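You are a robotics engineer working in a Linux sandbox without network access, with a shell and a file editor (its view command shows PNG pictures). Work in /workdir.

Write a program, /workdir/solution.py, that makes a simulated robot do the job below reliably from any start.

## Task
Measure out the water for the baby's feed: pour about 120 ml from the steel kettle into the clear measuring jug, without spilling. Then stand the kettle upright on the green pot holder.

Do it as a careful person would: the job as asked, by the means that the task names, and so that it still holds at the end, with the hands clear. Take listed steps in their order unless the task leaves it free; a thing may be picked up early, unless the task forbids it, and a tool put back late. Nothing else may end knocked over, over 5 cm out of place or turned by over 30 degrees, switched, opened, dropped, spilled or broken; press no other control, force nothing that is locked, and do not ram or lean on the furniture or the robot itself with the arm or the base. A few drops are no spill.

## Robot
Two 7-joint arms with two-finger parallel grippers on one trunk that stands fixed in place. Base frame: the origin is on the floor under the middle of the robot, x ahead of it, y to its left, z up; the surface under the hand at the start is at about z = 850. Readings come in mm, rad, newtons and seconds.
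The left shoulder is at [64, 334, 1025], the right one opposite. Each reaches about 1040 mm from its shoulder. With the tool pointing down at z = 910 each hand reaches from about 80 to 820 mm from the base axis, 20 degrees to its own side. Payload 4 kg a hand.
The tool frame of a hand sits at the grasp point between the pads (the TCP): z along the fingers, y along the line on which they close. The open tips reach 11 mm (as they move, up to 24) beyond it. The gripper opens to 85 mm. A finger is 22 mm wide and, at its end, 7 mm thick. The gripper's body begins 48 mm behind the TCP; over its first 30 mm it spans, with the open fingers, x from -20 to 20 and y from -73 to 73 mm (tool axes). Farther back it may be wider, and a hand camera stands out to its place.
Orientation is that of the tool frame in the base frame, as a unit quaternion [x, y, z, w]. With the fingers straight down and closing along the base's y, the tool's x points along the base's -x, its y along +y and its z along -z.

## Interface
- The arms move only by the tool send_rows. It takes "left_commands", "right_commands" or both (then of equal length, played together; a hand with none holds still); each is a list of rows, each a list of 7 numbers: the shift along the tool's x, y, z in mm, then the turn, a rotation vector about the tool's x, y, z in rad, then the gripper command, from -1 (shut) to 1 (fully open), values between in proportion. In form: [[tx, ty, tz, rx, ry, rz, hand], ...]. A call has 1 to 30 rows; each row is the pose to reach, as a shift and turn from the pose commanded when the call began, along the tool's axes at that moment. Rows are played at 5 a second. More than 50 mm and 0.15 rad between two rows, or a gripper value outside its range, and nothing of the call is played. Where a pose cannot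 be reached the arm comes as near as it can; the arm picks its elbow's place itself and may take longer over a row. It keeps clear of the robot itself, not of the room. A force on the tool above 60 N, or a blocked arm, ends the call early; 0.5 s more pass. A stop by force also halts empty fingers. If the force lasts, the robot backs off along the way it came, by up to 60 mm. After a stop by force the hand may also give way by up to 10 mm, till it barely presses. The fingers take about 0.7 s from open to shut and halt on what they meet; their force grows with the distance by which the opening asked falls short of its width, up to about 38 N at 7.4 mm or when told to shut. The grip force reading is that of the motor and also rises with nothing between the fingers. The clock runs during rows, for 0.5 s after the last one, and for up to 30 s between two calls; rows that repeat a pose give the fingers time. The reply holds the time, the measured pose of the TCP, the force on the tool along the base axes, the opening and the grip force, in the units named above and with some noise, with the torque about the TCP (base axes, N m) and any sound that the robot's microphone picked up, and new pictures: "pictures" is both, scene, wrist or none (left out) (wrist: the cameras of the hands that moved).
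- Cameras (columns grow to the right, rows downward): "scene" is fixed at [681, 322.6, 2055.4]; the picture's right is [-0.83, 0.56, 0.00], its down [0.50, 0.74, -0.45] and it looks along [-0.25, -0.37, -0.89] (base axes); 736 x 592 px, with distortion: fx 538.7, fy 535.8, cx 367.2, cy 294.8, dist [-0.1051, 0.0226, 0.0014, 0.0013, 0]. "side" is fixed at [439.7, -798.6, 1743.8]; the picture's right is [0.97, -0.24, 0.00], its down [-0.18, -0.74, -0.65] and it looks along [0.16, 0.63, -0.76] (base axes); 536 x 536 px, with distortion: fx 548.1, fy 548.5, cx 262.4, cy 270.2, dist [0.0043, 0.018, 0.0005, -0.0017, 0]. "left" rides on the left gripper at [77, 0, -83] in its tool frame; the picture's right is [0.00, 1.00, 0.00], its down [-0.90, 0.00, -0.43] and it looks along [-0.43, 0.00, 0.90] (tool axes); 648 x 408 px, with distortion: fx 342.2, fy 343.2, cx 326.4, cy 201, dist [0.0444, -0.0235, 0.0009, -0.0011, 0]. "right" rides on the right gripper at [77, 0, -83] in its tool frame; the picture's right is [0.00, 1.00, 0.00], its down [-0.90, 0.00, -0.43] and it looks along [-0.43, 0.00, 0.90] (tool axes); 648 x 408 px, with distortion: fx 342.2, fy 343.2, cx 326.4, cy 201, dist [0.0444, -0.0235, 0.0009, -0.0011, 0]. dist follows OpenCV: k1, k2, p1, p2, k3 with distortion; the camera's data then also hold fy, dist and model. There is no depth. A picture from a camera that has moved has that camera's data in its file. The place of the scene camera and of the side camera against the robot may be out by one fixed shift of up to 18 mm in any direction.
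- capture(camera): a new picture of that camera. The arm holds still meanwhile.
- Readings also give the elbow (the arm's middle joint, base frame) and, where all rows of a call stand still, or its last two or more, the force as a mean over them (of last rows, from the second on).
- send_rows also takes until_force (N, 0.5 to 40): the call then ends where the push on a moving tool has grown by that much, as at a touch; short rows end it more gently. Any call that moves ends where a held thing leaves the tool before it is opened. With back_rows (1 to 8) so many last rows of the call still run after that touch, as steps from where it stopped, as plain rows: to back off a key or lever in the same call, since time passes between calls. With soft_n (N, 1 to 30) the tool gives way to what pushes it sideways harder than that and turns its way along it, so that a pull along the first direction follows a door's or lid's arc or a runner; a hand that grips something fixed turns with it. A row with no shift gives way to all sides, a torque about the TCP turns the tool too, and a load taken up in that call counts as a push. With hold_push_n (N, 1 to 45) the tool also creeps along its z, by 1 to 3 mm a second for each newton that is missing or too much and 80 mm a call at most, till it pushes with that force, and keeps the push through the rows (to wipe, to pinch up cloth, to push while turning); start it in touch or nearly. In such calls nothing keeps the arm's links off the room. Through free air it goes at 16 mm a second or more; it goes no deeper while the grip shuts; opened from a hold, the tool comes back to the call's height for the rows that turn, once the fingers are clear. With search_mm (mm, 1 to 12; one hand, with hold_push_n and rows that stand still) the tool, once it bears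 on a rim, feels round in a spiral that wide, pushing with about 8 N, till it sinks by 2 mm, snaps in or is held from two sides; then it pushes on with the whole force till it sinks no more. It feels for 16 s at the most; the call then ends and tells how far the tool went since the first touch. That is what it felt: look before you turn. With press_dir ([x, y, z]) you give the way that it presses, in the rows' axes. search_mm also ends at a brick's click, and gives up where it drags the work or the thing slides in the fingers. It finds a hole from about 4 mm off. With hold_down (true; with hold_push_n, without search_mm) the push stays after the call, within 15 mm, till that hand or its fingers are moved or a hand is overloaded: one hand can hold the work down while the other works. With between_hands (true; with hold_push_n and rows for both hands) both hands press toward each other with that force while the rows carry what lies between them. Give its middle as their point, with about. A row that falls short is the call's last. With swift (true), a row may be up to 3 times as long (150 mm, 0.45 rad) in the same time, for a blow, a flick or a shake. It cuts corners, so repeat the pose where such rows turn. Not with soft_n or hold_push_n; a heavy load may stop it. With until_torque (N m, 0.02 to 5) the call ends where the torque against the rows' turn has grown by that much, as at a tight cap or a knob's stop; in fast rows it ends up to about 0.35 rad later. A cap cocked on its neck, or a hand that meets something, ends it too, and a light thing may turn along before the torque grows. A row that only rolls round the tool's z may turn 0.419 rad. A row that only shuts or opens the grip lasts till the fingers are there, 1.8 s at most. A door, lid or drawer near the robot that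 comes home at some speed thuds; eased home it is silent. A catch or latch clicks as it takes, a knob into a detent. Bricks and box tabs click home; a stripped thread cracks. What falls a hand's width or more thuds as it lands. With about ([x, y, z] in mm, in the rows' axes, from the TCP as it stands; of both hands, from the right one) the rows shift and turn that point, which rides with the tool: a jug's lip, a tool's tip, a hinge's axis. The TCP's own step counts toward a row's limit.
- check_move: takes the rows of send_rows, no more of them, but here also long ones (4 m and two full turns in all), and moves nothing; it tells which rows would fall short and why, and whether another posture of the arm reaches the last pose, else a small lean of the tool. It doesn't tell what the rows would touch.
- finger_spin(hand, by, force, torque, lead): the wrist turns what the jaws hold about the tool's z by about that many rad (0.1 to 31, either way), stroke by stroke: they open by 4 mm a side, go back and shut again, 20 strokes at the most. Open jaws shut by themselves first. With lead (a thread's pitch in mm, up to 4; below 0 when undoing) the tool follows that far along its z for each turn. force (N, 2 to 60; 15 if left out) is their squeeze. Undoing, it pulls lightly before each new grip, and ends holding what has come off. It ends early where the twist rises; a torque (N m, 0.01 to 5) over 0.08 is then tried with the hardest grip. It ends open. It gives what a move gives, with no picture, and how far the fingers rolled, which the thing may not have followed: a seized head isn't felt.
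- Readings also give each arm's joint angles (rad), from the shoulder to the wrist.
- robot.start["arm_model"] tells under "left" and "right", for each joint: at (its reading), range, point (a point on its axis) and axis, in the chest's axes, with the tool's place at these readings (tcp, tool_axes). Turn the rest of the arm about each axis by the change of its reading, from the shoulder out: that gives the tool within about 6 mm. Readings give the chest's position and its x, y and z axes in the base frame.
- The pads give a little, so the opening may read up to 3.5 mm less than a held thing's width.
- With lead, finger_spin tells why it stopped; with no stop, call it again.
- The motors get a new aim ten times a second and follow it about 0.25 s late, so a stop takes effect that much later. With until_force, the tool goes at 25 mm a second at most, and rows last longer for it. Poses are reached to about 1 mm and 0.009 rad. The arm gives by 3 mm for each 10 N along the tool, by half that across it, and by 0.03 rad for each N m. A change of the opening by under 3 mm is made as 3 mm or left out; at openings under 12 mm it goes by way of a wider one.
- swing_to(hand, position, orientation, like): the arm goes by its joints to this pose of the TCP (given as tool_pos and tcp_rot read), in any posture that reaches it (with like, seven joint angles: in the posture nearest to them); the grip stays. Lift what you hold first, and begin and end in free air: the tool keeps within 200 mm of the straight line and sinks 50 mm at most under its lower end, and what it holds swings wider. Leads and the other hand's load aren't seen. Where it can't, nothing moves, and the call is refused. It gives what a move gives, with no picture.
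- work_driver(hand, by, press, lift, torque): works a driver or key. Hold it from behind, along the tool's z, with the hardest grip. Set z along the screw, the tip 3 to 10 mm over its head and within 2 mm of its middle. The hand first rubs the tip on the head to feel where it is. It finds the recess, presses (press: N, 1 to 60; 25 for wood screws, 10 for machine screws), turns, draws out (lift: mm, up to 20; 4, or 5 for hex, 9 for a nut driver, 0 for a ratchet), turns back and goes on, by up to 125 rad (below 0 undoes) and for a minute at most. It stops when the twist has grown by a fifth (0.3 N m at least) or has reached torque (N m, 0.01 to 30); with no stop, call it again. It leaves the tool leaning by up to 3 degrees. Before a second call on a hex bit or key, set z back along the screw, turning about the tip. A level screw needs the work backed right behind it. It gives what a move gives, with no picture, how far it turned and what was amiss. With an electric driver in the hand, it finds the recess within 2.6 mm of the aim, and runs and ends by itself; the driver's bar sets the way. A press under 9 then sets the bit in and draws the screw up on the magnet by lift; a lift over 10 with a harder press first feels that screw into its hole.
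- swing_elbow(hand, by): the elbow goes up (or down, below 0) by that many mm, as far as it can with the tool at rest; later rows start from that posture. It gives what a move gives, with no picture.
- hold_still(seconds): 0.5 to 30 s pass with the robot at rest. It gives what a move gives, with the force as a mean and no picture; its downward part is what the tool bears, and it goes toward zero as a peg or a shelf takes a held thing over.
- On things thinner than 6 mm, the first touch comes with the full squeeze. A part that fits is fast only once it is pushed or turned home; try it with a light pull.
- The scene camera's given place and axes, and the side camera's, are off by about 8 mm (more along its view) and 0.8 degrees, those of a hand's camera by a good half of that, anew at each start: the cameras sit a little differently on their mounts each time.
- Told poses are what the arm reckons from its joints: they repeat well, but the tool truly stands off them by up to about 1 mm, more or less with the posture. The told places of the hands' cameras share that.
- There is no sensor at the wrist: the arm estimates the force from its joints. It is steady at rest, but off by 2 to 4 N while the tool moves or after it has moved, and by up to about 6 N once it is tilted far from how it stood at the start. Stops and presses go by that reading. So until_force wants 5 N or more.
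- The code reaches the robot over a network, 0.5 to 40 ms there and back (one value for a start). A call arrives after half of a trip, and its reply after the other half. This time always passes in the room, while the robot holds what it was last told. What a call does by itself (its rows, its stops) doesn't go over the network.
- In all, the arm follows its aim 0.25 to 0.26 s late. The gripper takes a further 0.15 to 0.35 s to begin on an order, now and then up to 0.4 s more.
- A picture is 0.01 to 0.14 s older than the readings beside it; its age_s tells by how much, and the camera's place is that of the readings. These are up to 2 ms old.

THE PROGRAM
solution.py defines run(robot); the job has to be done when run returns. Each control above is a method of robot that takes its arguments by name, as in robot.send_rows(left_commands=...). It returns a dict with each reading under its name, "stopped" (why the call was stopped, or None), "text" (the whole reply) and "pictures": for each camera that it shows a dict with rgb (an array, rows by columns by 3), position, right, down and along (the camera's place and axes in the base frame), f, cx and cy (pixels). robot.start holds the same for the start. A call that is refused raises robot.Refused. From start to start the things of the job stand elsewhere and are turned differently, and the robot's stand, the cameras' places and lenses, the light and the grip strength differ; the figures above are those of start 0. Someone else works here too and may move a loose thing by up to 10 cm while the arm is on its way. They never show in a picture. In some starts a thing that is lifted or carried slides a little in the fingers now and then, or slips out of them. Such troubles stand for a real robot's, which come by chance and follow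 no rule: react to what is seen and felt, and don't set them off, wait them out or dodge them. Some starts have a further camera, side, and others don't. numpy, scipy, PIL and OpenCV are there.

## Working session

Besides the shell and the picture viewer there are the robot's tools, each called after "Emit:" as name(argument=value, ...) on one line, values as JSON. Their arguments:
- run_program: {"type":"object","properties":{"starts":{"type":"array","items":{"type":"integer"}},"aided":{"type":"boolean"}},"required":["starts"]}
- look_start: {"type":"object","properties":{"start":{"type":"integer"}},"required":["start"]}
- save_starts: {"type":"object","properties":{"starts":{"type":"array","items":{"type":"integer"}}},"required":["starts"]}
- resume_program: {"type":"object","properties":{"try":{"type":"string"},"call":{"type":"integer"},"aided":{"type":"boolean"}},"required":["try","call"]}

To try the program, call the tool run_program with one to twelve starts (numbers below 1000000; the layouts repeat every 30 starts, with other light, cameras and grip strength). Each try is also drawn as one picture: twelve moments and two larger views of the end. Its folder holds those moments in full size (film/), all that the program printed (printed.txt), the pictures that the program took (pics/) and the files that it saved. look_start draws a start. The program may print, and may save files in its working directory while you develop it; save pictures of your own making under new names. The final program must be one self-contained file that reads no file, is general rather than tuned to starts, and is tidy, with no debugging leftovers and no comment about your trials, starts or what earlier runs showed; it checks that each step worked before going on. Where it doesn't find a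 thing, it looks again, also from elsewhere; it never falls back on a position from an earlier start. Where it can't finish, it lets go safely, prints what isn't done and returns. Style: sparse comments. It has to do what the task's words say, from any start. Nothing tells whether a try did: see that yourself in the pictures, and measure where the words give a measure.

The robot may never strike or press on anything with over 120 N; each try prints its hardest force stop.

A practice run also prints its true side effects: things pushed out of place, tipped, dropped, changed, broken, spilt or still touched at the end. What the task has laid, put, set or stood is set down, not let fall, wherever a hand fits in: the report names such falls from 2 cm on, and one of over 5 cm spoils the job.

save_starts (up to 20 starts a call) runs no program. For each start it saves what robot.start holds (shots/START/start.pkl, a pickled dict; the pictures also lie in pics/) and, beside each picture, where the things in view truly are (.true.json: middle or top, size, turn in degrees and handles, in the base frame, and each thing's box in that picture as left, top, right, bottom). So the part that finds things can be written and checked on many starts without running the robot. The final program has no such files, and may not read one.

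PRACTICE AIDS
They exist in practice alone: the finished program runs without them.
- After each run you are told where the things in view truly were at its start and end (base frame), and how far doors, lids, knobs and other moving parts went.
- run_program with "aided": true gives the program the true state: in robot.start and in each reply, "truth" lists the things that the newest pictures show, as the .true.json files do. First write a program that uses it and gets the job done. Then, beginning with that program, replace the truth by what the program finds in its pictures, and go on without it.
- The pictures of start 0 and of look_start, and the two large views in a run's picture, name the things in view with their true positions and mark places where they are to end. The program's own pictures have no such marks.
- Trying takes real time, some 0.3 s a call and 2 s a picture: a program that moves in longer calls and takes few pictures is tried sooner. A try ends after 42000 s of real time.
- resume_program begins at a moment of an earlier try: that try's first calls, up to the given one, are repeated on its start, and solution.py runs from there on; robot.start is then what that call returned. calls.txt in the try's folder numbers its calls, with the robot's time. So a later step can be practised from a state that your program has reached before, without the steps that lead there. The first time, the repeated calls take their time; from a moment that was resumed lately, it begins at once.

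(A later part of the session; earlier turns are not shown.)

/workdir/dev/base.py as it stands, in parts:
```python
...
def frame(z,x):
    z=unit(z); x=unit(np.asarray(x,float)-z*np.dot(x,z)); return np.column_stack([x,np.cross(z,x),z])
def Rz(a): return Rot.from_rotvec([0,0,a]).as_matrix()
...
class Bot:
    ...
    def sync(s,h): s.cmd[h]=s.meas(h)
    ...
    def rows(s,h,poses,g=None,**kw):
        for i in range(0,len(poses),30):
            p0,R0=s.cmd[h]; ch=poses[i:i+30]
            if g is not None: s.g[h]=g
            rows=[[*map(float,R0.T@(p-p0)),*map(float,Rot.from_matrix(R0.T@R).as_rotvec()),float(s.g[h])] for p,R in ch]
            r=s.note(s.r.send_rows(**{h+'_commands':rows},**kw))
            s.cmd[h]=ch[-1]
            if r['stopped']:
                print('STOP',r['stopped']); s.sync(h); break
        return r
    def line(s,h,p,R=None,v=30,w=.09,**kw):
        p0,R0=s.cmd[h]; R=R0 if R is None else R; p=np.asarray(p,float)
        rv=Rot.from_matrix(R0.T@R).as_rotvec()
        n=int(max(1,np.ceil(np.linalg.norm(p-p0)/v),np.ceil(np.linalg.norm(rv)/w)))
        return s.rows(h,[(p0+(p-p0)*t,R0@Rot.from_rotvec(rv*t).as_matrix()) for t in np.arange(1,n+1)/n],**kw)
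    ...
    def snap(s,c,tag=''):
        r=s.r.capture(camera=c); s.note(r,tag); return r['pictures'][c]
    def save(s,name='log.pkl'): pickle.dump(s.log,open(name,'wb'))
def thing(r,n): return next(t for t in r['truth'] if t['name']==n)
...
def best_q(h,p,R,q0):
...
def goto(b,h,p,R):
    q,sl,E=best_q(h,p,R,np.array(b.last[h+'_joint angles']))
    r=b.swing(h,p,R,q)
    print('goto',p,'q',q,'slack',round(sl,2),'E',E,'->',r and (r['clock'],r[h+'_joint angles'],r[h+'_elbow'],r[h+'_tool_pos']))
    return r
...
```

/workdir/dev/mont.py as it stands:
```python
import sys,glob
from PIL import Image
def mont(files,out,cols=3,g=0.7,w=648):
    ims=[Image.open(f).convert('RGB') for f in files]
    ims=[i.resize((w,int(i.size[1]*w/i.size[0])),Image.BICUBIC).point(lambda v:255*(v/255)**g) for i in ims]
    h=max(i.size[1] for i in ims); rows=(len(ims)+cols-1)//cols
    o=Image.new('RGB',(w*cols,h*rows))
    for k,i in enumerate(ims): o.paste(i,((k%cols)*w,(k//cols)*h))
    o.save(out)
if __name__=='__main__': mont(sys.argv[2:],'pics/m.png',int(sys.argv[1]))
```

View /workdir/pics/m.png

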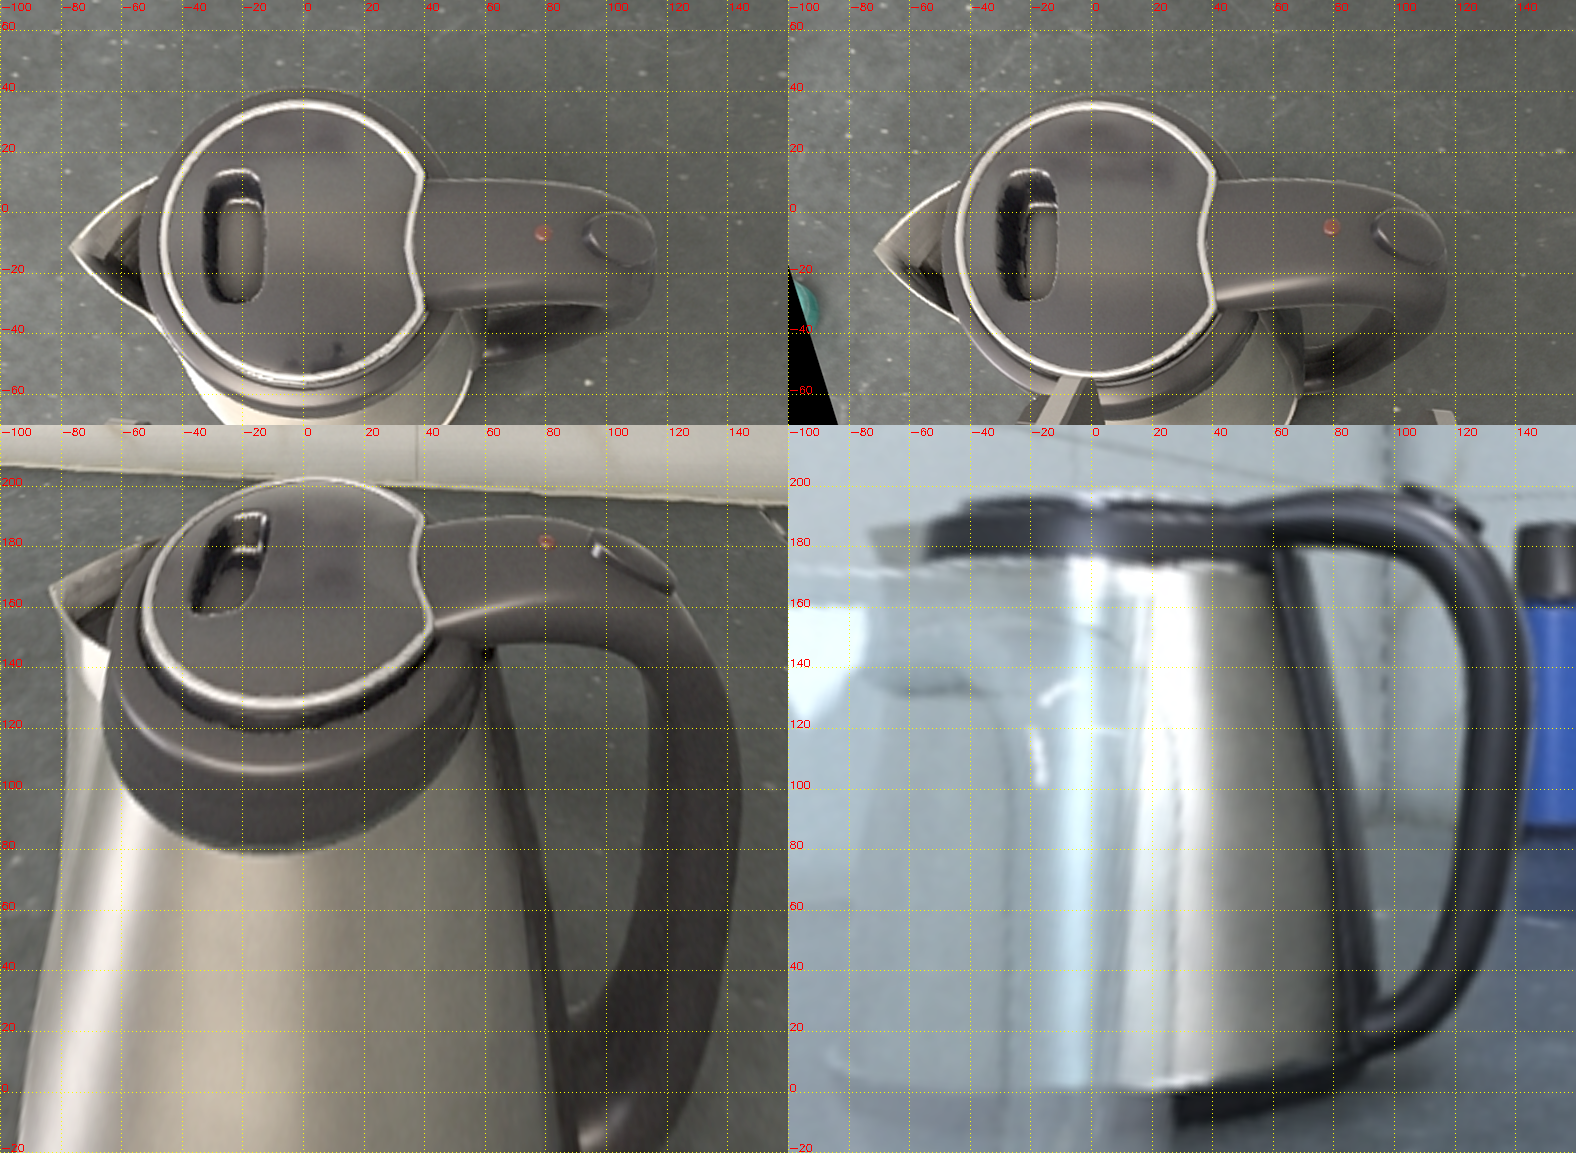

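```bash
cd /workdir; cat >> dev/base.py <<'E'
Z=np.array([0,0,1.])
def kframe(k):
    a=np.radians(k['yaw']); R=Rz(a); return np.array([*k['centre'][:2],k['foot_top_z'][0]])-27.5*R[:,0],R
def grasp_local(u,z,pitch):
    a=np.radians(pitch); zt=np.array([-np.sin(a),0,-np.cos(a)]); xt=np.array([-np.cos(a),0,np.sin(a)])
    return np.array([u,0,z]),frame(zt,xt)
def st(b,h,tag):
    r=b.last; k=thing(r,'electric kettle')
    print(tag,r['clock'],r[h+'_tool_pos'],'F',r.get(h+'_mean force',r[h+'_wrist_force']),'M',r[h+'_moment'],'gap',r[h+'_finger_gap'],r[h+'_grip_force'],'K',k['centre'],k['yaw'],k['tilt'],k['foot_top_z'],[ (x,r[x]) for x in r if 'sound' in x or 'reach' in x or 'heard' in x])
E
cat > dev/e1.py <<'E'
def run(robot):
    b=Bot(robot); h='right'
    first=True
    for u,z,pitch in ((76,181,0),(84,180,45),(90,178,65),(115,163,45),(126,125,70)):
        print('=====',u,z,pitch)
        o,K=kframe(thing(b.last,'electric kettle'))
        gp,gR=grasp_local(u,z,pitch); p=o+K@gp; R=K@gR
        if first: goto(b,h,p-R[:,2]*70,R); first=False
        else: b.line(h,p-R[:,2]*70,R)
        b.line(h,p,R,v=15); b.rows(h,[(p,R)]*3); st(b,h,'at')
        b.rows(h,[(p,R)]*7,g=-1,pictures='wrist'); st(b,h,'shut')
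        for dz in (10,20,35):
            b.line(h,p+Z*dz,v=4); b.rows(h,[b.cmd[h]]*5); st(b,h,f'up{dz}')
            if thing(b.last,'electric kettle')['tilt']>10: break
        b.rows(h,[b.cmd[h]]*15,pictures='both'); st(b,h,'held')
        b.line(h,p,v=4); st(b,h,'down')
        b.rows(h,[(p,R)]*5,g=1); st(b,h,'open')
        b.line(h,p-R[:,2]*70)
    b.save()
E
cat dev/base.py dev/e1.py > solution.py
```

```text
(no output)
```

Emit:
run_program(starts=[3], aided=true)

```text
start 3: the program ran to its end; ended at 122 s after 71 calls; force stops 0; side effects: none; picture: runs/005_start3/film.png
truly, at the start (base frame, mm): electric kettle middle [825.0, -344.0, 946.0], turned -157.0 degrees; measuring jug middle [593.0, 8.0, 922.0], turned 73.0 degrees; pot holder middle [641.0, 393.0, 856.0], turned -96.0 degrees; kitchen scale tare button middle [345.0, -734.0, 869.0], slid to -0.0 (shut 0.0, open 2.0); kitchen scale middle [400.0, -820.0, 859.0], turned 180.0 degrees
truly, at the end (base frame, mm): electric kettle middle [825.0, -344.0, 946.0], turned -157.0 degrees; measuring jug middle [593.0, 8.0, 922.0], turned 73.0 degrees; pot holder middle [641.0, 393.0, 856.0], turned -96.0 degrees; kettle switch middle [752.0, -375.0, 1038.0], turned to 0.0 degrees (shut 0.0, open 12.0); kitchen scale tare button middle [345.0, -734.0, 869.0], slid to -0.0 (shut 0.0, open 2.0); kettle lid middle [851.0, -334.0, 1035.0], turned to -0.0 degrees (shut 0.0, open 80.0); kitchen scale middle [400.0, -820.0, 859.0], turned 180.0 degrees
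truly, parts that move: kitchen scale tare button slides from 0 (shut) to 2 (open) mm: -0 at the start, -0 to -0 on the way, -0 at the end; kettle switch turns from 0 (shut) to 12 (open) degrees: 0 at the start, 0 to 0 on the way, 0 at the end; kettle lid turns from 0 (shut) to 80 (open) degrees: -0 at the start, -0 to -0 on the way, -0 at the end
[850.0, 1043.0] []
open 72.2 [484.7, -490.1, 1085.1] F [-0.87, 0.89, 1.26] M [-0.18, -0.14, -0.05] gap 85.3 0.1 K [825.0, -344.0, 946.0] -157.0 0 [850.0, 1043.0] []
===== 115 163 45
at 77.2 [497.0, -510.2, 1101.9] F [-0.42, 1.09, 0.65] M [-0.15, -0.26, -0.02] gap 85.3 0.1 K [825.0, -344.0, 946.0] -157.0 0 [850.0, 1043.0] []
shut 80.2 [497.0, -510.2, 1101.9] F [-0.44, 1.07, 0.61] M [-0.19, -0.26, -0.03] gap 0.0 14.3 K [825.0, -344.0, 946.0] -157.0 0 [850.0, 1043.0] []
up10 82.8 [492.0, -503.1, 1105.5] F [0.35, 0.06, -0.03] M [-0.04, -0.09, -0.09] gap 0.0 14.1 K [825.0, -344.0, 946.0] -157.0 0 [850.0, 1043.0] []
up20 85.5 [486.6, -495.1, 1110.0] F [0.74, 0.47, -0.5] M [-0.17, -0.05, -0.07] gap 0.0 14.6 K [825.0, -344.0, 946.0] -157.0 0 [850.0, 1043.0] []
up35 88.3 [480.0, -483.4, 1115.8] F [0.26, 0.54, -0.49] M [-0.15, -0.1, -0.01] gap 0.0 13.9 K [825.0, -344.0, 946.0] -157.0 0 [850.0, 1043.0] []
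held 91.8 [480.0, -483.4, 1115.8] F [0.25, 0.54, -0.5] M [-0.15, -0.08, -0.01] gap 0.0 13.9 K [825.0, -344.0, 946.0] -157.0 0 [850.0, 1043.0] []
down 94.2 [496.5, -510.4, 1101.3] F [-0.3, 1.8, 0.2] M [-0.31, -0.13, 0.03] gap 0.0 14.2 K [825.0, -344.0, 946.0] -157.0 0 [850.0, 1043.0] []
open 96.5 [496.8, -510.2, 1101.4] F [-0.2, 1.78, 0.3] M [-0.32, -0.13, 0.02] gap 85.3 0.0 K [825.0, -344.0, 946.0] -157.0 0 [850.0, 1043.0] []
===== 126 125 70
at 101.6 [509.7, -532.2, 1095.7] F [0.11, -0.9, 1.6] M [0.12, 0.06, 0.06] gap 85.3 0.0 K [825.0, -344.0, 946.0] -157.0 0 [850.0, 1043.0] []
shut 104.5 [509.7, -532.2, 1095.7] F [0.1, -0.9, 1.61] M [0.14, 0.06, 0.06] gap 0.0 20.4 K [825.0, -344.0, 946.0] -157.0 0 [850.0, 1043.0] []
up10 107.2 [504.7, -524.5, 1098.3] F [0.34, -0.28, 0.09] M [0.0, -0.03, -0.06] gap 0.0 21.0 K [825.0, -344.0, 946.0] -157.0 0 [850.0, 1043.0] []
up20 109.8 [498.8, -516.1, 1100.6] F [0.71, -0.46, 0.29] M [-0.1, 0.16, 0.0] gap 0.0 20.4 K [825.0, -344.0, 946.0] -157.0 0 [850.0, 1043.0] []
up35 112.7 [491.2, -503.8, 1104.3] F [0.75, -0.9, 0.16] M [0.06, 0.0, 0.03] gap 0.0 20.7 K [825.0, -344.0, 946.0] -157.0 0 [850.0, 1043.0] []
held 116.2 [491.2, -503.8, 1104.3] F [0.75, -0.9, 0.14] M [0.1, 0.01, 0.02] gap 0.0 20.3 K [825.0, -344.0, 946.0] -157.0 0 [850.0, 1043.0] []
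down 118.5 [509.9, -532.5, 1095.5] F [-0.1, 1.0, 0.9] M [-0.19, -0.05, -0.06] gap 0.0 20.5 K [825.0, -344.0, 946.0] -157.0 0 [850.0, 1043.0] []
open 121.1 [509.9, -532.4, 1095.5] F [-0.09, 1.13, 1.11] M [-0.18, -0.05, -0.06] gap 85.3 0.0 K [825.0, -344.0, 946.0] -157.0 0 [850.0, 1043.0] []
```

```bash
cd /workdir; head -5 runs/005_start3/printed.txt | cut -c1-400
```

```text
===== 76 181 0
REFUSED it found no way there; nothing moved
goto [ 780.36 -362.95 1101.  ] q [-0.05  1.05 -0.18  0.07  0.17  2.02  0.44] slack -0.55 E [ 424.15 -348.99 1234.81] -> None
at 5.6 [489.8, -486.8, 1137.0] F [0.76, -1.51, 0.05] M [0.16, 0.1, 0.03] gap 85.3 0.1 K [825.0, -344.0, 946.0] -157.0 0 [850.0, 1043.0] []
shut 8.5 [489.8, -486.8, 1137.0] F [0.75, -1.54, 0.06] M [0.14, 0.09, 0.03] gap 0.0 16.2 K [825.0, -344.0, 946.0] -157.0 0 [850.0, 1043.0] []
```

```bash
cd /workdir; python3 - <<'E'
s=open('dev/base.py').read()
s=s.replace("""                print('STOP',r['stopped']); s.sync(h); break
""","""                print('STOP',r['stopped']); s.sync(h); break
            short=[k for k in r if 'out of reach' in k]
            if short:
                print('SHORT',r[short[0]]); s.sync(h); s.save(); raise SystemExit if 0 else RuntimeError('short')
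""")
open('dev/base.py','w').write(s)
s=open('dev/e1.py').read()
s=s.replace("if first: goto(b,h,p-R[:,2]*70,R); first=False","if first: assert goto(b,h,p-R[:,2]*70,R); first=False")
open('dev/e1.py','w').write(s)
exec(open('dev/base.py').read())
for c,y in (([709,-273],-162),([699,-309],180),([690,-369],180)):
  o,K=kframe({'centre':c,'yaw':y,'foot_top_z':[850]})
  for u,z,pitch in ((76,181,0),(84,180,45),(90,178,65),(115,163,45),(126,125,70)):
    gp,gR=grasp_local(u,z,pitch); p=o+K@gp; R=K@gR
    print([best_q('right',p-d*R[:,2],R,np.zeros(7))[1].round(2) for d in (0,70)])
E
cat dev/base.py dev/e1.py > solution.py
```

```text
[np.float64(0.36), np.float64(0.12)]
[np.float64(0.67), np.float64(0.64)]
[np.float64(0.35), np.float64(0.23)]
[np.float64(0.56), np.float64(0.53)]
[np.float64(0.15), np.float64(0.01)]
[np.float64(0.43), np.float64(0.2)]
[np.float64(0.6), np.float64(0.56)]
[np.float64(0.26), np.float64(0.13)]
[np.float64(0.48), np.float64(0.45)]
[np.float64(0.04), np.float64(-0.14)]
[np.float64(0.48), np.float64(0.24)]
[np.float64(0.58), np.float64(0.55)]
[np.float64(0.24), np.float64(0.12)]
[np.float64(0.46), np.float64(0.43)]
[np.float64(0.02), np.float64(-0.15)]
```

Emit:
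run_program(starts=[9], aided=true)

```text
start 9: the program crashed; ended at 110 s after 57 calls; force stops 0; side effects: none; picture: runs/006_start9/film.png
truly, at the start (base frame, mm): electric kettle middle [709.0, -273.0, 946.0], turned -162.0 degrees; measuring jug middle [579.0, 26.0, 922.0], turned 159.0 degrees; pot holder middle [633.0, 342.0, 856.0], turned -99.0 degrees; kitchen scale tare button middle [345.0, -784.0, 869.0], slid to -0.0 (shut 0.0, open 2.0); kettle switch middle [634.0, -298.0, 1038.0], turned to 0.0 degrees (shut 0.0, open 12.0)
truly, at the end (base frame, mm): electric kettle middle [674.0, -283.0, 946.0], turned -161.0 degrees; measuring jug middle [579.0, 26.0, 922.0], turned 159.0 degrees; pot holder middle [633.0, 342.0, 856.0], turned -99.0 degrees; kettle switch middle [599.0, -309.0, 1038.0], turned to 0.0 degrees (shut 0.0, open 12.0); kettle lid middle [700.0, -274.0, 1035.0], turned to -0.0 degrees (shut 0.0, open 80.0); baby bottle middle [800.0, -27.0, 896.0], turned -115.0 degrees
truly, parts that move: kitchen scale tare button slides from 0 (shut) to 2 (open) mm: -0 at the start, -0 to -0 on the way, -0 at the end; kettle switch turns from 0 (shut) to 12 (open) degrees: 0 at the start, 0 to 0 on the way, 0 at the end; kettle lid turns from 0 (shut) to 80 (open) degrees: -0 at the start, -0 to -0 on the way, -0 at the end
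 [669.0, -285.0, 973.0] -161.0 17 [848.0, 1098.0] []
down 78.1 [634.4, -296.5, 1031.7] F [-3.8, -3.3, 2.3] M [-0.13, -0.08, 0.27] gap 36.7 41.4 K [687.0, -278.0, 958.0] -161.0 6 [849.0, 1066.0] []
open 81.1 [634.4, -296.1, 1032.2] F [-0.61, -1.64, 2.07] M [-0.21, 0.19, 0.18] gap 85.1 0.0 K [676.0, -282.0, 946.0] -161.0 0 [850.0, 1043.0] []
===== 115 163 45
at 86.4 [593.3, -310.5, 1013.1] F [1.71, 1.68, 3.6] M [-0.56, 0.41, 0.03] gap 85.1 0.0 K [676.0, -282.0, 946.0] -161.0 0 [850.0, 1043.0] []
shut 89.3 [593.1, -310.6, 1013.1] F [1.12, 1.39, 3.58] M [-0.6, 0.28, -0.04] gap 35.6 42.0 K [676.0, -282.0, 946.0] -161.0 0 [850.0, 1043.0] []
up10 91.9 [593.3, -310.3, 1021.8] F [-2.74, -0.31, -2.79] M [-0.17, -0.1, 0.0] gap 35.6 42.0 K [673.0, -282.0, 951.0] -161.0 3 [850.0, 1053.0] []
up20 94.6 [593.1, -310.2, 1032.2] F [-0.01, -2.58, -3.05] M [0.02, 0.06, 0.35] gap 35.6 42.1 K [668.0, -284.0, 957.0] -161.0 6 [849.0, 1065.0] []
up35 97.4 [593.2, -310.5, 1048.3] F [0.06, -1.7, -4.89] M [0.05, 0.08, 0.29] gap 35.6 41.7 K [659.0, -287.0, 966.0] -161.0 12 [849.0, 1084.0] []
held 100.9 [593.3, -310.4, 1048.3] F [0.02, -1.78, -4.58] M [0.06, 0.06, 0.28] gap 35.6 41.5 K [659.0, -287.0, 966.0] -161.0 12 [849.0, 1084.0] []
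down 103.3 [592.2, -311.2, 1014.2] F [-1.5, -1.3, -0.2] M [-0.2, 0.22, 0.15] gap 35.6 41.9 K [675.0, -283.0, 947.0] -161.0 0 [850.0, 1045.0] []
open 106.3 [591.8, -311.0, 1014.1] F [0.24, -1.12, 1.15] M [0.01, 0.1, 0.22] gap 85.1 0.0 K [674.0, -283.0, 946.0] -161.0 0 [850.0, 1043.0] []
===== 126 125 70
SHORT row 5 (row 5: joint 4 at its end (1 is at the shoulder); short by 6.0 mm and 0.035 rad)
Traceback (most recent call last):
  File "solution.py", line 136, in run
    else: b.line(h,p-R[:,2]*70,R)
          ~~~~~~^^^^^^^^^^^^^^^^^
  File "solution.py", line 43, in line
    return s.rows(h,[(p0+(p-p0)*t,R0@Rot.from_rotvec(rv*t).as_matrix()) for t in np.arange(1,n+1)/n],**kw)
           ~~~~~~^^^^^^^^^^^^^^^^^^^^^^^^^^^^^^^^^^^^^^^^^^^^^^^^^^^^^^^^^^^^^^^^^^^^^^^^^^^^^^^^^^^^^^^^^
  File "solution.py", line 37, in rows
    print('SHORT',r[short[0]]); s.sync(h); s.save(); raise SystemExit if 0 else RuntimeError('short')
                                                     ^^^^^^^^^^^^^^^^^^^^^^^^^^^^^^^^^^^^^^^^^^^^^^^^
RuntimeError: short
```

```bash
cd /workdir; head -28 runs/006_start9/printed.txt | cut -c1-200;  python3 dev/mont.py 3 $(ls runs/006_start9/pics/*.png | grep -v 000_ | grep -E "right|side" | head -9)
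```

```text
===== 76 181 0
goto [ 662.87 -287.99 1101.  ] q [ 0.02  0.81 -0.2   0.45  0.15  1.88  0.2 ] slack 0.12 E [ 365.87 -322.67 1313.7 ] -> (8.1, [0.031, 0.824, -0.176, 0.435, 0.14, 1.89, 0.208], [368.0, -325.9, 1311.0], 
at 10.8 [662.8, -288.5, 1031.4] F [0.95, 0.93, -0.6] M [-0.24, 0.12, 0.1] gap 85.1 0.0 K [709.0, -273.0, 946.0] -162.0 0 [850.0, 1043.0] []
shut 13.5 [662.8, -288.5, 1031.5] F [1.02, 0.84, -0.61] M [-0.21, 0.11, 0.3] gap 41.7 41.4 K [709.0, -273.0, 946.0] -162.0 0 [850.0, 1043.0] []
up10 16.1 [662.6, -287.6, 1038.6] F [-0.31, -0.11, -9.73] M [-0.03, 0.04, -0.14] gap 41.7 41.1 K [705.0, -274.0, 952.0] -162.0 3 [850.0, 1054.0] []
up20 18.7 [663.0, -287.8, 1048.1] F [0.42, 0.72, -7.83] M [-0.13, 0.08, 0.01] gap 41.7 41.5 K [699.0, -276.0, 959.0] -162.0 7 [849.0, 1068.0] []
up35 22.1 [663.1, -288.3, 1063.0] F [1.31, 0.92, -8.96] M [-0.19, 0.14, 0.1] gap 43.7 39.1 K [689.0, -279.0, 957.0] -162.0 6 [849.0, 1065.0] []
held 25.6 [663.0, -288.3, 1063.0] F [1.27, 0.92, -9.01] M [-0.19, 0.16, 0.12] gap 43.7 39.6 K [689.0, -279.0, 957.0] -162.0 6 [849.0, 1065.0] []
down 28.0 [662.3, -288.1, 1050.1] F [-6.5, -0.8, 22.8] M [0.02, -0.24, 0.43] gap 43.7 39.8 K [698.0, -276.0, 946.0] -162.0 0 [850.0, 1043.0] []
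open 30.9 [662.6, -288.1, 1050.0] F [0.18, -1.27, -1.18] M [0.02, 0.12, 0.07] gap 85.1 0.1 K [698.0, -276.0, 946.0] -162.0 0 [850.0, 1043.0] []
===== 84 180 45
at 37.1 [644.4, -292.7, 1030.4] F [-1.26, -0.91, 1.93] M [-0.06, 0.24, 0.1] gap 85.1 0.0 K [698.0, -276.0, 946.0] -162.0 0 [850.0, 1043.0] []
shut 39.6 [644.1, -293.6, 1030.3] F [-0.75, -1.06, 1.54] M [-0.13, 0.03, 0.45] gap 41.2 41.5 K [698.0, -276.0, 946.0] -162.0 0 [850.0, 1043.0] []
up10 42.2 [644.6, -293.4, 1038.4] F [0.62, -1.22, -6.66] M [-0.04, 0.15, 0.03] gap 40.9 41.3 K [694.0, -277.0, 952.0] -162.0 3 [850.0, 1054.0] []
up20 44.8 [644.2, -293.1, 1047.5] F [0.02, -0.63, -5.83] M [-0.08, 0.01, -0.02] gap 40.9 41.2 K [688.0, -279.0, 959.0] -162.0 7 [849.0, 1068.0] []
up35 48.0 [643.7, -293.9, 1065.4] F [-0.6, -0.08, -6.52] M [-0.31, 0.01, -0.25] gap 40.9 40.8 K [672.0, -285.0, 973.0] -162.0 17 [849.0, 1096.0] []
held 51.5 [643.8, -293.9, 1065.4] F [-0.59, -0.13, -6.09] M [-0.32, -0.01, -0.25] gap 40.9 40.5 K [672.0, -285.0, 973.0] -162.0 17 [849.0, 1096.0] []
down 53.9 [644.3, -294.0, 1031.0] F [-0.7, -1.2, -5.0] M [-0.19, -0.01, 0.27] gap 40.3 39.0 K [696.0, -276.0, 949.0] -162.0 1 [849.0, 1049.0] []
open 56.0 [643.7, -293.7, 1030.1] F [-0.72, -1.17, 0.49] M [0.06, -0.13, 0.43] gap 85.1 0.1 K [694.0, -276.0, 946.0] -161.0 0 [850.0, 1043.0] []
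===== 90 178 65
at 61.7 [634.8, -296.4, 1028.1] F [-0.15, -0.17, 1.4] M [-0.19, 0.17, 0.16] gap 85.1 0.0 K [694.0, -276.0, 946.0] -161.0 0 [850.0, 1043.0] []
shut 64.2 [634.7, -296.6, 1028.1] F [-0.44, -0.07, 1.73] M [-0.25, 0.2, -0.07] gap 40.9 41.0 K [694.0, -277.0, 946.0] -162.0 0 [850.0, 1043.0] []
up10 66.8 [635.7, -296.4, 1036.0] F [-0.43, -0.39, -3.49] M [-0.19, 0.69, 0.05] gap 40.9 41.2 K [690.0, -278.0, 952.0] -161.0 3 [850.0, 1054.0] []
up20 69.4 [635.7, -296.3, 1046.2] F [-1.82, -2.6, -4.79] M [0.04, 0.46, 0.33] gap 40.9 41.4 K [684.0, -280.0, 959.0] -161.0 8 [849.0, 1070.0] []
up35 72.2 [634.7, -296.6, 1063.4] F [0.38, -0.17, -8.31] M [-0.32, -0.01, -0.17] gap 40.9 40.4 K [669.0, -285.0, 973.0] -161.0 17 [848.0, 1098.0] []
held 75.8 [634.7, -296.6, 1063.4] F [0.44, -0.22, -8.03] M [-0.3, -0.05, -0.16] gap 40.9 40.6 K [669.0, -285.0, 973.0] -161.0 17 [848.0, 1098.0] []
down 78.1 [634.4, -296.5, 1031.7] F [-3.8, -3.3, 2.3] M [-0.13, -0.08, 0.27] gap 36.7 41.4 K [687.0, -278.0, 958.0] -161.0 6 [849.0, 1066.0] []
open 81.1 [634.4, -296.1, 1032.2] F [-0.61, -1.64, 2.07] M [-0.21, 0.19, 0.18] gap 85.1 0.0 K [676.0, -282.0, 946.0] -161.0 0 [850.0, 1043.0] []
```

View /workdir/pics/m.png

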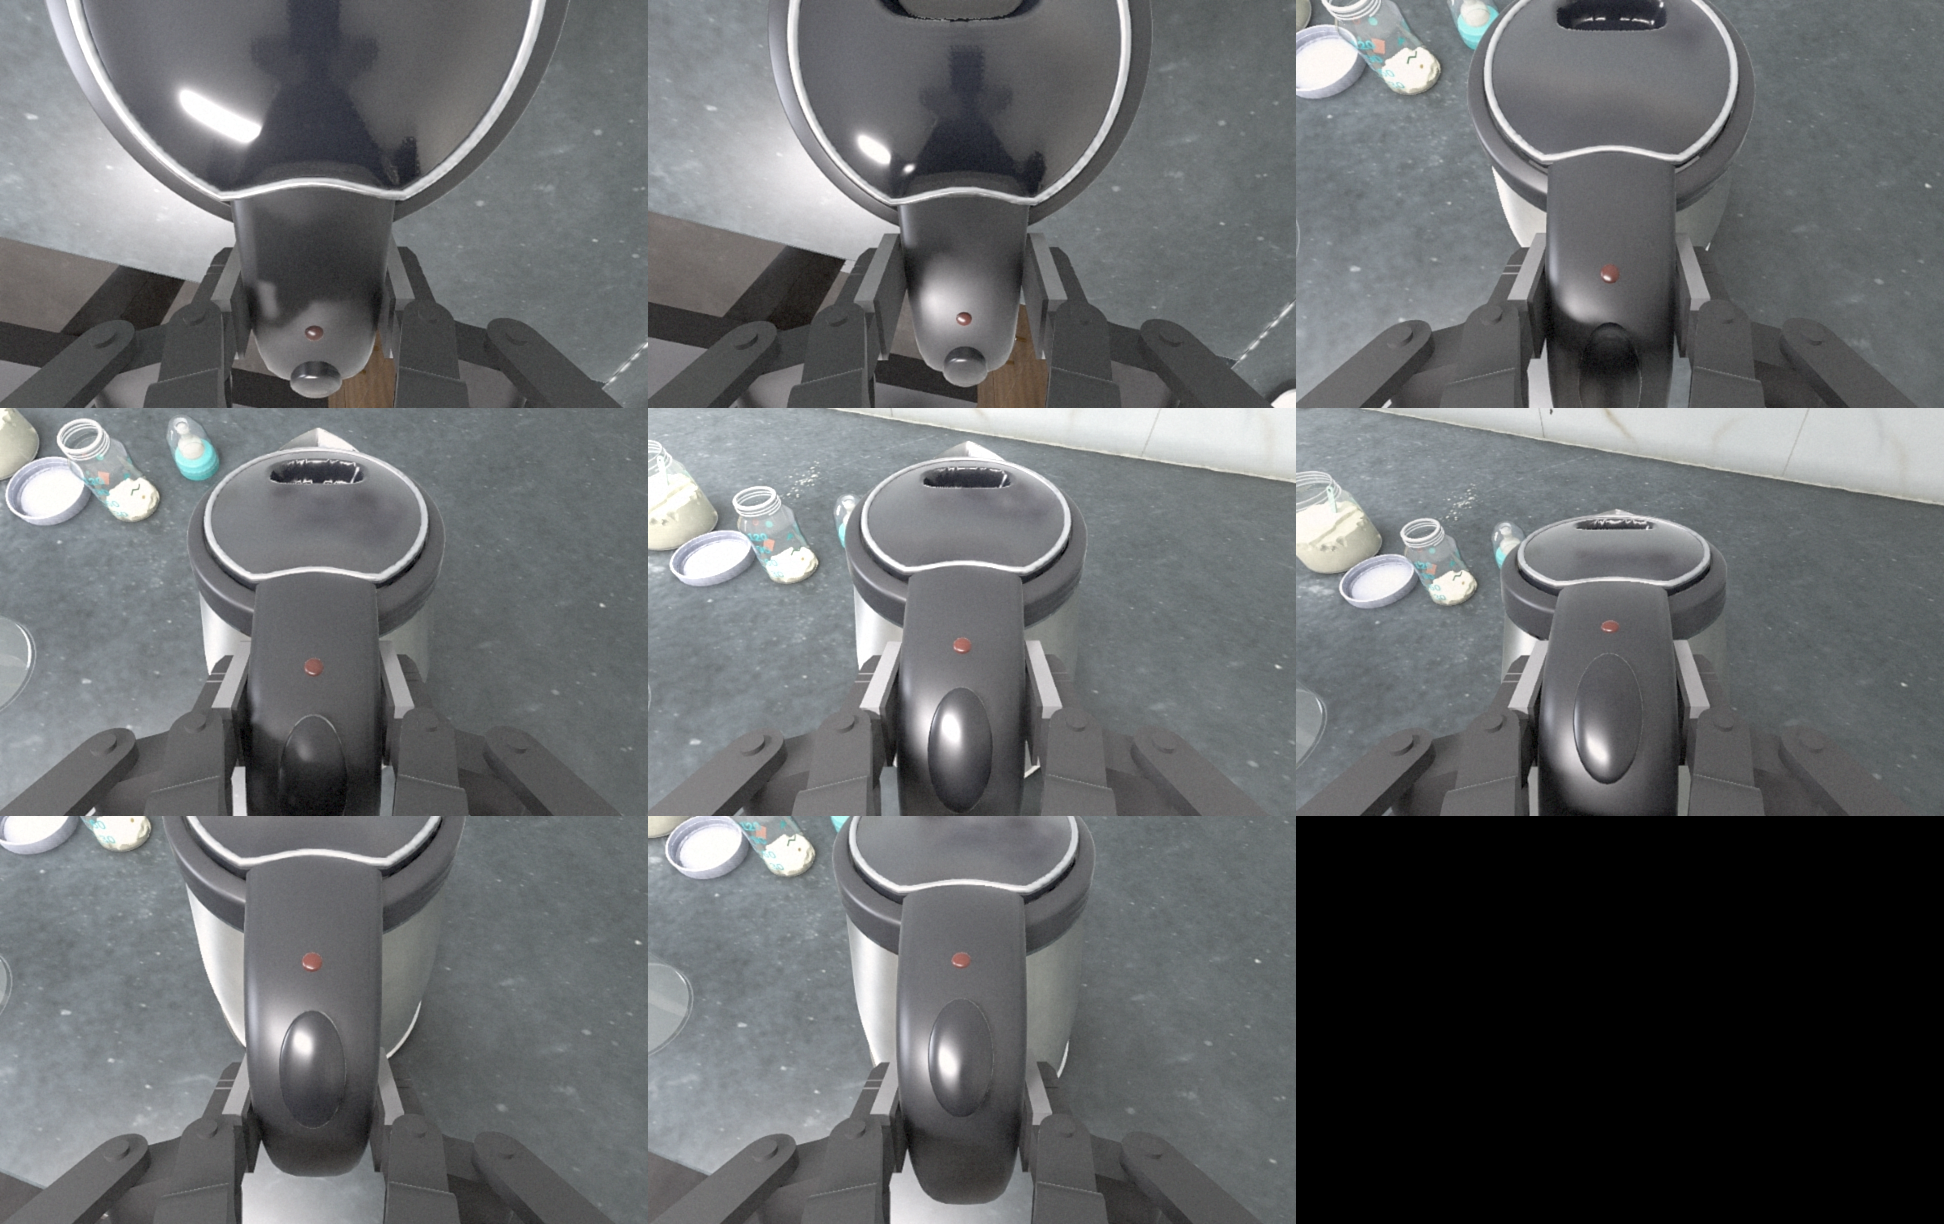

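```bash
cd /workdir; cat > dev/e1.py <<'E'
def test(b,h,gp,gR,first,g0=1,g1=-1,back=70):
    o,K=kframe(thing(b.last,'electric kettle'))
    p=o+K@gp; R=K@gR
    b.g[h]=g0
    if first:
        assert goto(b,h,p-R[:,2]*back+Z*100,R)
    b.line(h,p-R[:,2]*back,R)
    b.line(h,p,R,v=10); b.rows(h,[(p,R)]*3); st(b,h,'at')
    b.rows(h,[(p,R)]*7,g=g1,pictures='wrist'); st(b,h,'shut')
    for dz in (10,20,35):
        b.line(h,p+Z*dz,v=4); b.rows(h,[b.cmd[h]]*5); st(b,h,f'up{dz}')
        if thing(b.last,'electric kettle')['tilt']>12: break
    b.rows(h,[b.cmd[h]]*15,pictures='wrist'); b.snap('side'); st(b,h,'held')
    b.line(h,p,v=4); st(b,h,'down')
    b.rows(h,[(p,R)]*5,g=g0); st(b,h,'open')
    b.line(h,p-R[:,2]*back)
def run(robot):
    b=Bot(robot); h='right'
    first=True
    for u,z,pitch in ((126,105,80),(122,120,80),(126,100,55),(140,110,80)):
        print('=====',u,z,pitch)
        test(b,h,*grasp_local(u,z,pitch),first); first=False
    b.save()
E
sed -i 's/^def st(b,h,tag):/def st(b,h,tag):\n    b.last=next(r for t,r in b.log[::-1] if "clock" in r)/' dev/base.py
cat dev/base.py dev/e1.py > solution.py
```

```text
(no output)
```

Emit:
run_program(starts=[3], aided=true)

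```text
start 3: the program ran to its end; ended at 109 s after 61 calls; force stops 0; side effects: none; picture: runs/007_start3/film.png
truly, at the start (base frame, mm): electric kettle middle [825.0, -344.0, 946.0], turned -157.0 degrees; measuring jug middle [593.0, 8.0, 922.0], turned 73.0 degrees; pot holder middle [641.0, 393.0, 856.0], turned -96.0 degrees; kitchen scale tare button middle [345.0, -734.0, 869.0], slid to -0.0 (shut 0.0, open 2.0); kitchen scale middle [400.0, -820.0, 859.0], turned 180.0 degrees
truly, at the end (base frame, mm): electric kettle middle [825.0, -347.0, 946.0], turned -156.0 degrees; measuring jug middle [593.0, 8.0, 922.0], turned 73.0 degrees; pot holder middle [641.0, 393.0, 856.0], turned -96.0 degrees; kettle switch middle [752.0, -379.0, 1038.0], turned to 0.0 degrees (shut 0.0, open 12.0); kettle lid middle [850.0, -336.0, 1035.0], turned to -0.0 degrees (shut 0.0, open 80.0)
truly, parts that move: kitchen scale tare button slides from 0 (shut) to 2 (open) mm: -0 at the start, -0 to -0 on the way, -0 at the end; kettle switch turns from 0 (shut) to 12 (open) degrees: 0 at the start, 0 to 0 on the way, 0 at the end; kettle lid turns from 0 (shut) to 80 (open) degrees: -0 at the start, -0 to -0 on the way, -0 at the end
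0, 946.0] -157.0 0 [850.0, 1043.0] []
open 56.7 [738.2, -382.1, 970.0] F [1.59, 0.65, 1.69] M [-0.16, 0.26, 0.21] gap 85.3 0.0 K [826.0, -346.0, 946.0] -157.0 0 [850.0, 1043.0] []
===== 126 100 55
at 62.7 [735.3, -384.1, 950.0] F [1.53, 0.0, 0.36] M [-0.03, 0.06, 0.31] gap 85.3 0.0 K [826.0, -346.0, 946.0] -157.0 0 [850.0, 1043.0] []
shut 65.6 [735.2, -384.2, 950.1] F [1.4, 0.09, 0.49] M [0.08, 0.1, 0.51] gap 30.7 26.5 K [826.0, -346.0, 946.0] -157.0 0 [850.0, 1043.0] []
up10 68.2 [735.5, -384.9, 959.5] F [2.49, 1.37, -5.08] M [-0.08, 0.22, 0.26] gap 30.7 27.0 K [825.0, -347.0, 951.0] -157.0 3 [850.0, 1053.0] []
up20 70.9 [735.2, -384.7, 970.4] F [0.91, 1.04, -4.15] M [-0.16, 0.18, 0.2] gap 30.7 27.0 K [824.0, -347.0, 957.0] -157.0 6 [849.0, 1064.0] []
up35 73.8 [735.8, -384.2, 984.2] F [2.41, 1.04, -5.98] M [-0.1, 0.09, -0.03] gap 30.7 27.2 K [822.0, -347.0, 964.0] -157.0 10 [849.0, 1078.0] []
held 77.3 [735.8, -384.2, 984.3] F [2.39, 1.04, -5.89] M [-0.1, 0.08, -0.02] gap 30.7 27.0 K [822.0, -347.0, 964.0] -157.0 10 [849.0, 1078.0] []
down 79.6 [734.8, -385.7, 950.1] F [-1.1, -0.9, -1.0] M [-0.11, 0.11, 0.21] gap 30.7 27.1 K [825.0, -346.0, 946.0] -156.0 0 [850.0, 1043.0] []
open 82.6 [734.6, -385.2, 950.0] F [1.33, 0.33, 0.2] M [-0.15, 0.08, 0.12] gap 85.3 0.0 K [825.0, -346.0, 946.0] -156.0 0 [850.0, 1043.0] []
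===== 140 110 80
at 88.7 [722.2, -391.4, 959.5] F [1.94, 0.67, 0.49] M [-0.21, 0.11, 0.28] gap 85.3 0.0 K [825.0, -346.0, 946.0] -156.0 0 [850.0, 1043.0] []
shut 91.6 [722.1, -391.4, 959.4] F [1.94, 0.65, 0.49] M [-0.14, 0.07, 0.08] gap 31.6 27.0 K [825.0, -347.0, 946.0] -156.0 0 [850.0, 1043.0] []
up10 94.2 [722.8, -391.4, 968.0] F [3.64, 1.79, -5.83] M [-0.17, 0.14, 0.29] gap 31.6 26.3 K [825.0, -347.0, 951.0] -156.0 2 [850.0, 1052.0] []
up20 96.9 [722.7, -392.1, 978.3] F [3.75, 2.08, -6.59] M [0.04, -0.02, 0.25] gap 31.6 27.3 K [823.0, -348.0, 956.0] -156.0 5 [849.0, 1062.0] []
up35 99.7 [722.5, -391.3, 993.4] F [3.53, 1.36, -4.42] M [-0.09, 0.17, 0.09] gap 31.6 27.0 K [821.0, -348.0, 963.0] -156.0 10 [849.0, 1077.0] []
held 103.3 [722.5, -391.3, 993.4] F [3.29, 1.16, -4.06] M [-0.1, 0.19, 0.08] gap 31.6 26.4 K [821.0, -348.0, 963.0] -156.0 10 [849.0, 1077.0] []
down 105.6 [722.0, -391.9, 959.7] F [0.1, 0.6, -1.1] M [-0.18, 0.13, 0.11] gap 31.6 26.5 K [825.0, -347.0, 946.0] -156.0 0 [850.0, 1043.0] []
open 108.0 [722.5, -391.4, 959.9] F [2.2, 1.26, -0.21] M [-0.04, 0.13, 0.21] gap 85.3 0.0 K [825.0, -347.0, 946.0] -156.0 0 [850.0, 1043.0] []
```

```bash
cd /workdir; d=$(ls -d runs/* | tail -1); head -22 $d/printed.txt | cut -c1-200
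```

```text
===== 126 105 80
goto [ 670.87 -409.42 1067.16] q [-0.54  0.54  0.    2.03  1.11 -1.1  -0.51] slack 0.5 E [ 245.32 -441.38 1385.8 ] -> (9.1, [-0.557, 0.539, -0.016, 2.03, 1.121, -1.089, -0.515], [241.0, -449.0, 1386.0
at 13.7 [734.1, -382.5, 955.1] F [1.94, 0.14, -0.69] M [-0.09, -0.05, 0.33] gap 85.3 0.0 K [825.0, -344.0, 946.0] -157.0 0 [850.0, 1043.0] []
shut 16.4 [733.9, -382.3, 955.2] F [2.1, 0.1, -0.57] M [-0.34, -0.15, 0.01] gap 31.3 27.3 K [825.0, -344.0, 946.0] -157.0 0 [850.0, 1043.0] []
up10 19.1 [734.0, -382.2, 963.7] F [3.25, 0.93, -5.18] M [-0.11, 0.01, 0.39] gap 31.3 26.8 K [825.0, -344.0, 951.0] -157.0 2 [850.0, 1052.0] []
up20 21.7 [734.7, -382.4, 973.9] F [2.43, 1.24, -5.29] M [-0.01, -0.01, 0.16] gap 31.3 26.7 K [824.0, -345.0, 956.0] -157.0 5 [849.0, 1062.0] []
up35 24.6 [734.5, -382.3, 989.1] F [3.04, 1.88, -5.84] M [-0.08, -0.07, 0.08] gap 31.3 27.8 K [822.0, -346.0, 963.0] -157.0 10 [849.0, 1078.0] []
held 28.1 [734.5, -382.3, 989.1] F [3.07, 1.76, -5.75] M [-0.08, -0.06, 0.09] gap 31.3 27.5 K [822.0, -346.0, 963.0] -157.0 10 [849.0, 1078.0] []
down 30.4 [734.3, -383.3, 955.1] F [0.0, -1.0, 1.2] M [-0.09, 0.42, 0.22] gap 31.3 26.8 K [825.0, -345.0, 946.0] -157.0 0 [850.0, 1043.0] []
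open 32.8 [734.8, -382.8, 954.9] F [2.57, 0.64, 1.72] M [-0.09, 0.4, 0.26] gap 85.3 0.1 K [825.0, -345.0, 946.0] -157.0 0 [850.0, 1043.0] []
===== 122 120 80
at 37.9 [737.9, -381.6, 970.3] F [1.47, 1.18, 1.28] M [-0.19, 0.21, 0.18] gap 85.3 0.0 K [825.0, -345.0, 946.0] -157.0 0 [850.0, 1043.0] []
shut 40.6 [737.8, -381.6, 970.3] F [1.44, 1.07, 1.31] M [-0.17, 0.25, 0.36] gap 31.9 26.5 K [825.0, -345.0, 946.0] -157.0 0 [850.0, 1043.0] []
up10 43.2 [738.3, -381.2, 978.6] F [2.87, 1.49, -4.23] M [-0.11, 0.29, 0.17] gap 31.9 27.0 K [824.0, -345.0, 951.0] -157.0 2 [850.0, 1052.0] []
up20 45.9 [738.4, -381.9, 988.6] F [3.21, 1.03, -3.51] M [-0.08, 0.22, 0.26] gap 31.9 26.6 K [822.0, -346.0, 956.0] -157.0 5 [849.0, 1062.0] []
up35 48.7 [738.4, -381.7, 1004.2] F [2.36, 0.66, -3.99] M [-0.06, 0.1, 0.27] gap 31.9 26.4 K [819.0, -348.0, 964.0] -157.0 10 [849.0, 1078.0] []
held 52.2 [738.3, -381.6, 1004.2] F [1.96, 0.41, -3.55] M [-0.07, 0.14, 0.25] gap 31.9 26.6 K [819.0, -348.0, 964.0] -157.0 10 [849.0, 1078.0] []
down 54.6 [738.0, -382.4, 970.5] F [0.1, -0.7, 0.7] M [-0.02, 0.41, -0.01] gap 31.9 26.6 K [826.0, -346.0, 946.0] -157.0 0 [850.0, 1043.0] []
open 56.7 [738.2, -382.1, 970.0] F [1.59, 0.65, 1.69] M [-0.16, 0.26, 0.21] gap 85.3 0.0 K [826.0, -346.0, 946.0] -157.0 0 [850.0, 1043.0] []
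===== 126 100 55
at 62.7 [735.3, -384.1, 950.0] F [1.53, 0.0, 0.36] M [-0.03, 0.06, 0.31] gap 85.3 0.0 K [826.0, -346.0, 946.0] -157.0 0 [850.0, 1043.0] []
shut 65.6 [735.2, -384.2, 950.1] F [1.4, 0.09, 0.49] M [0.08, 0.1, 0.51] gap 30.7 26.5 K [826.0, -346.0, 946.0] -157.0 0 [850.0, 1043.0] []
```

```bash
cd /workdir; cat >> dev/base.py <<'E'
def cam_local(z0,roll,side=1,pitch=0,u0=126,deep=0):
    a=np.radians(roll); c=np.radians(pitch)
    R=frame([0,side*np.cos(c),-np.sin(c)],[np.sin(a),0,np.cos(a)])
    return np.array([u0,0,z0])+R[:,2]*deep,R
def gcmd(mm): return mm/42.5-1
E
cat > dev/e1.py <<'E'
def test(b,h,gp,gR,first,g0=1,g1=-1,back=70):
    o,K=kframe(thing(b.last,'electric kettle'))
    p=o+K@gp; R=K@gR
    b.g[h]=g0
    if first:
        assert goto(b,h,p-R[:,2]*back+Z*150,R)
    b.line(h,p-R[:,2]*back,R); b.rows(h,[b.cmd[h]]*2,pictures='wrist')
    b.line(h,p,R,v=10); b.rows(h,[(p,R)]*3); st(b,h,'at')
    b.rows(h,[(p,R)]*7,g=g1,pictures='wrist'); st(b,h,'shut')
    for dz in (10,20,35):
        b.line(h,p+Z*dz,v=4); b.rows(h,[b.cmd[h]]*5); st(b,h,f'up{dz}')
        if thing(b.last,'electric kettle')['tilt']>12: break
    b.rows(h,[b.cmd[h]]*15,pictures='wrist'); st(b,h,'held')
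    b.line(h,p,v=4); st(b,h,'down')
    b.rows(h,[(p,R)]*5,g=g0); st(b,h,'open')
    b.line(h,p-R[:,2]*back)
def run(robot):
    b=Bot(robot); h='right'
    first=True
    for z,roll,pitch in ((105,0,5),(105,20,5),(100,30,5),(100,40,5),(100,30,20)):
        print('=====',z,roll,pitch)
        test(b,h,*cam_local(z,roll,1,pitch),first,g0=gcmd(52+roll*.3)); first=False
    b.save()
E
cat dev/base.py dev/e1.py > solution.py
```

```text
(no output)
```

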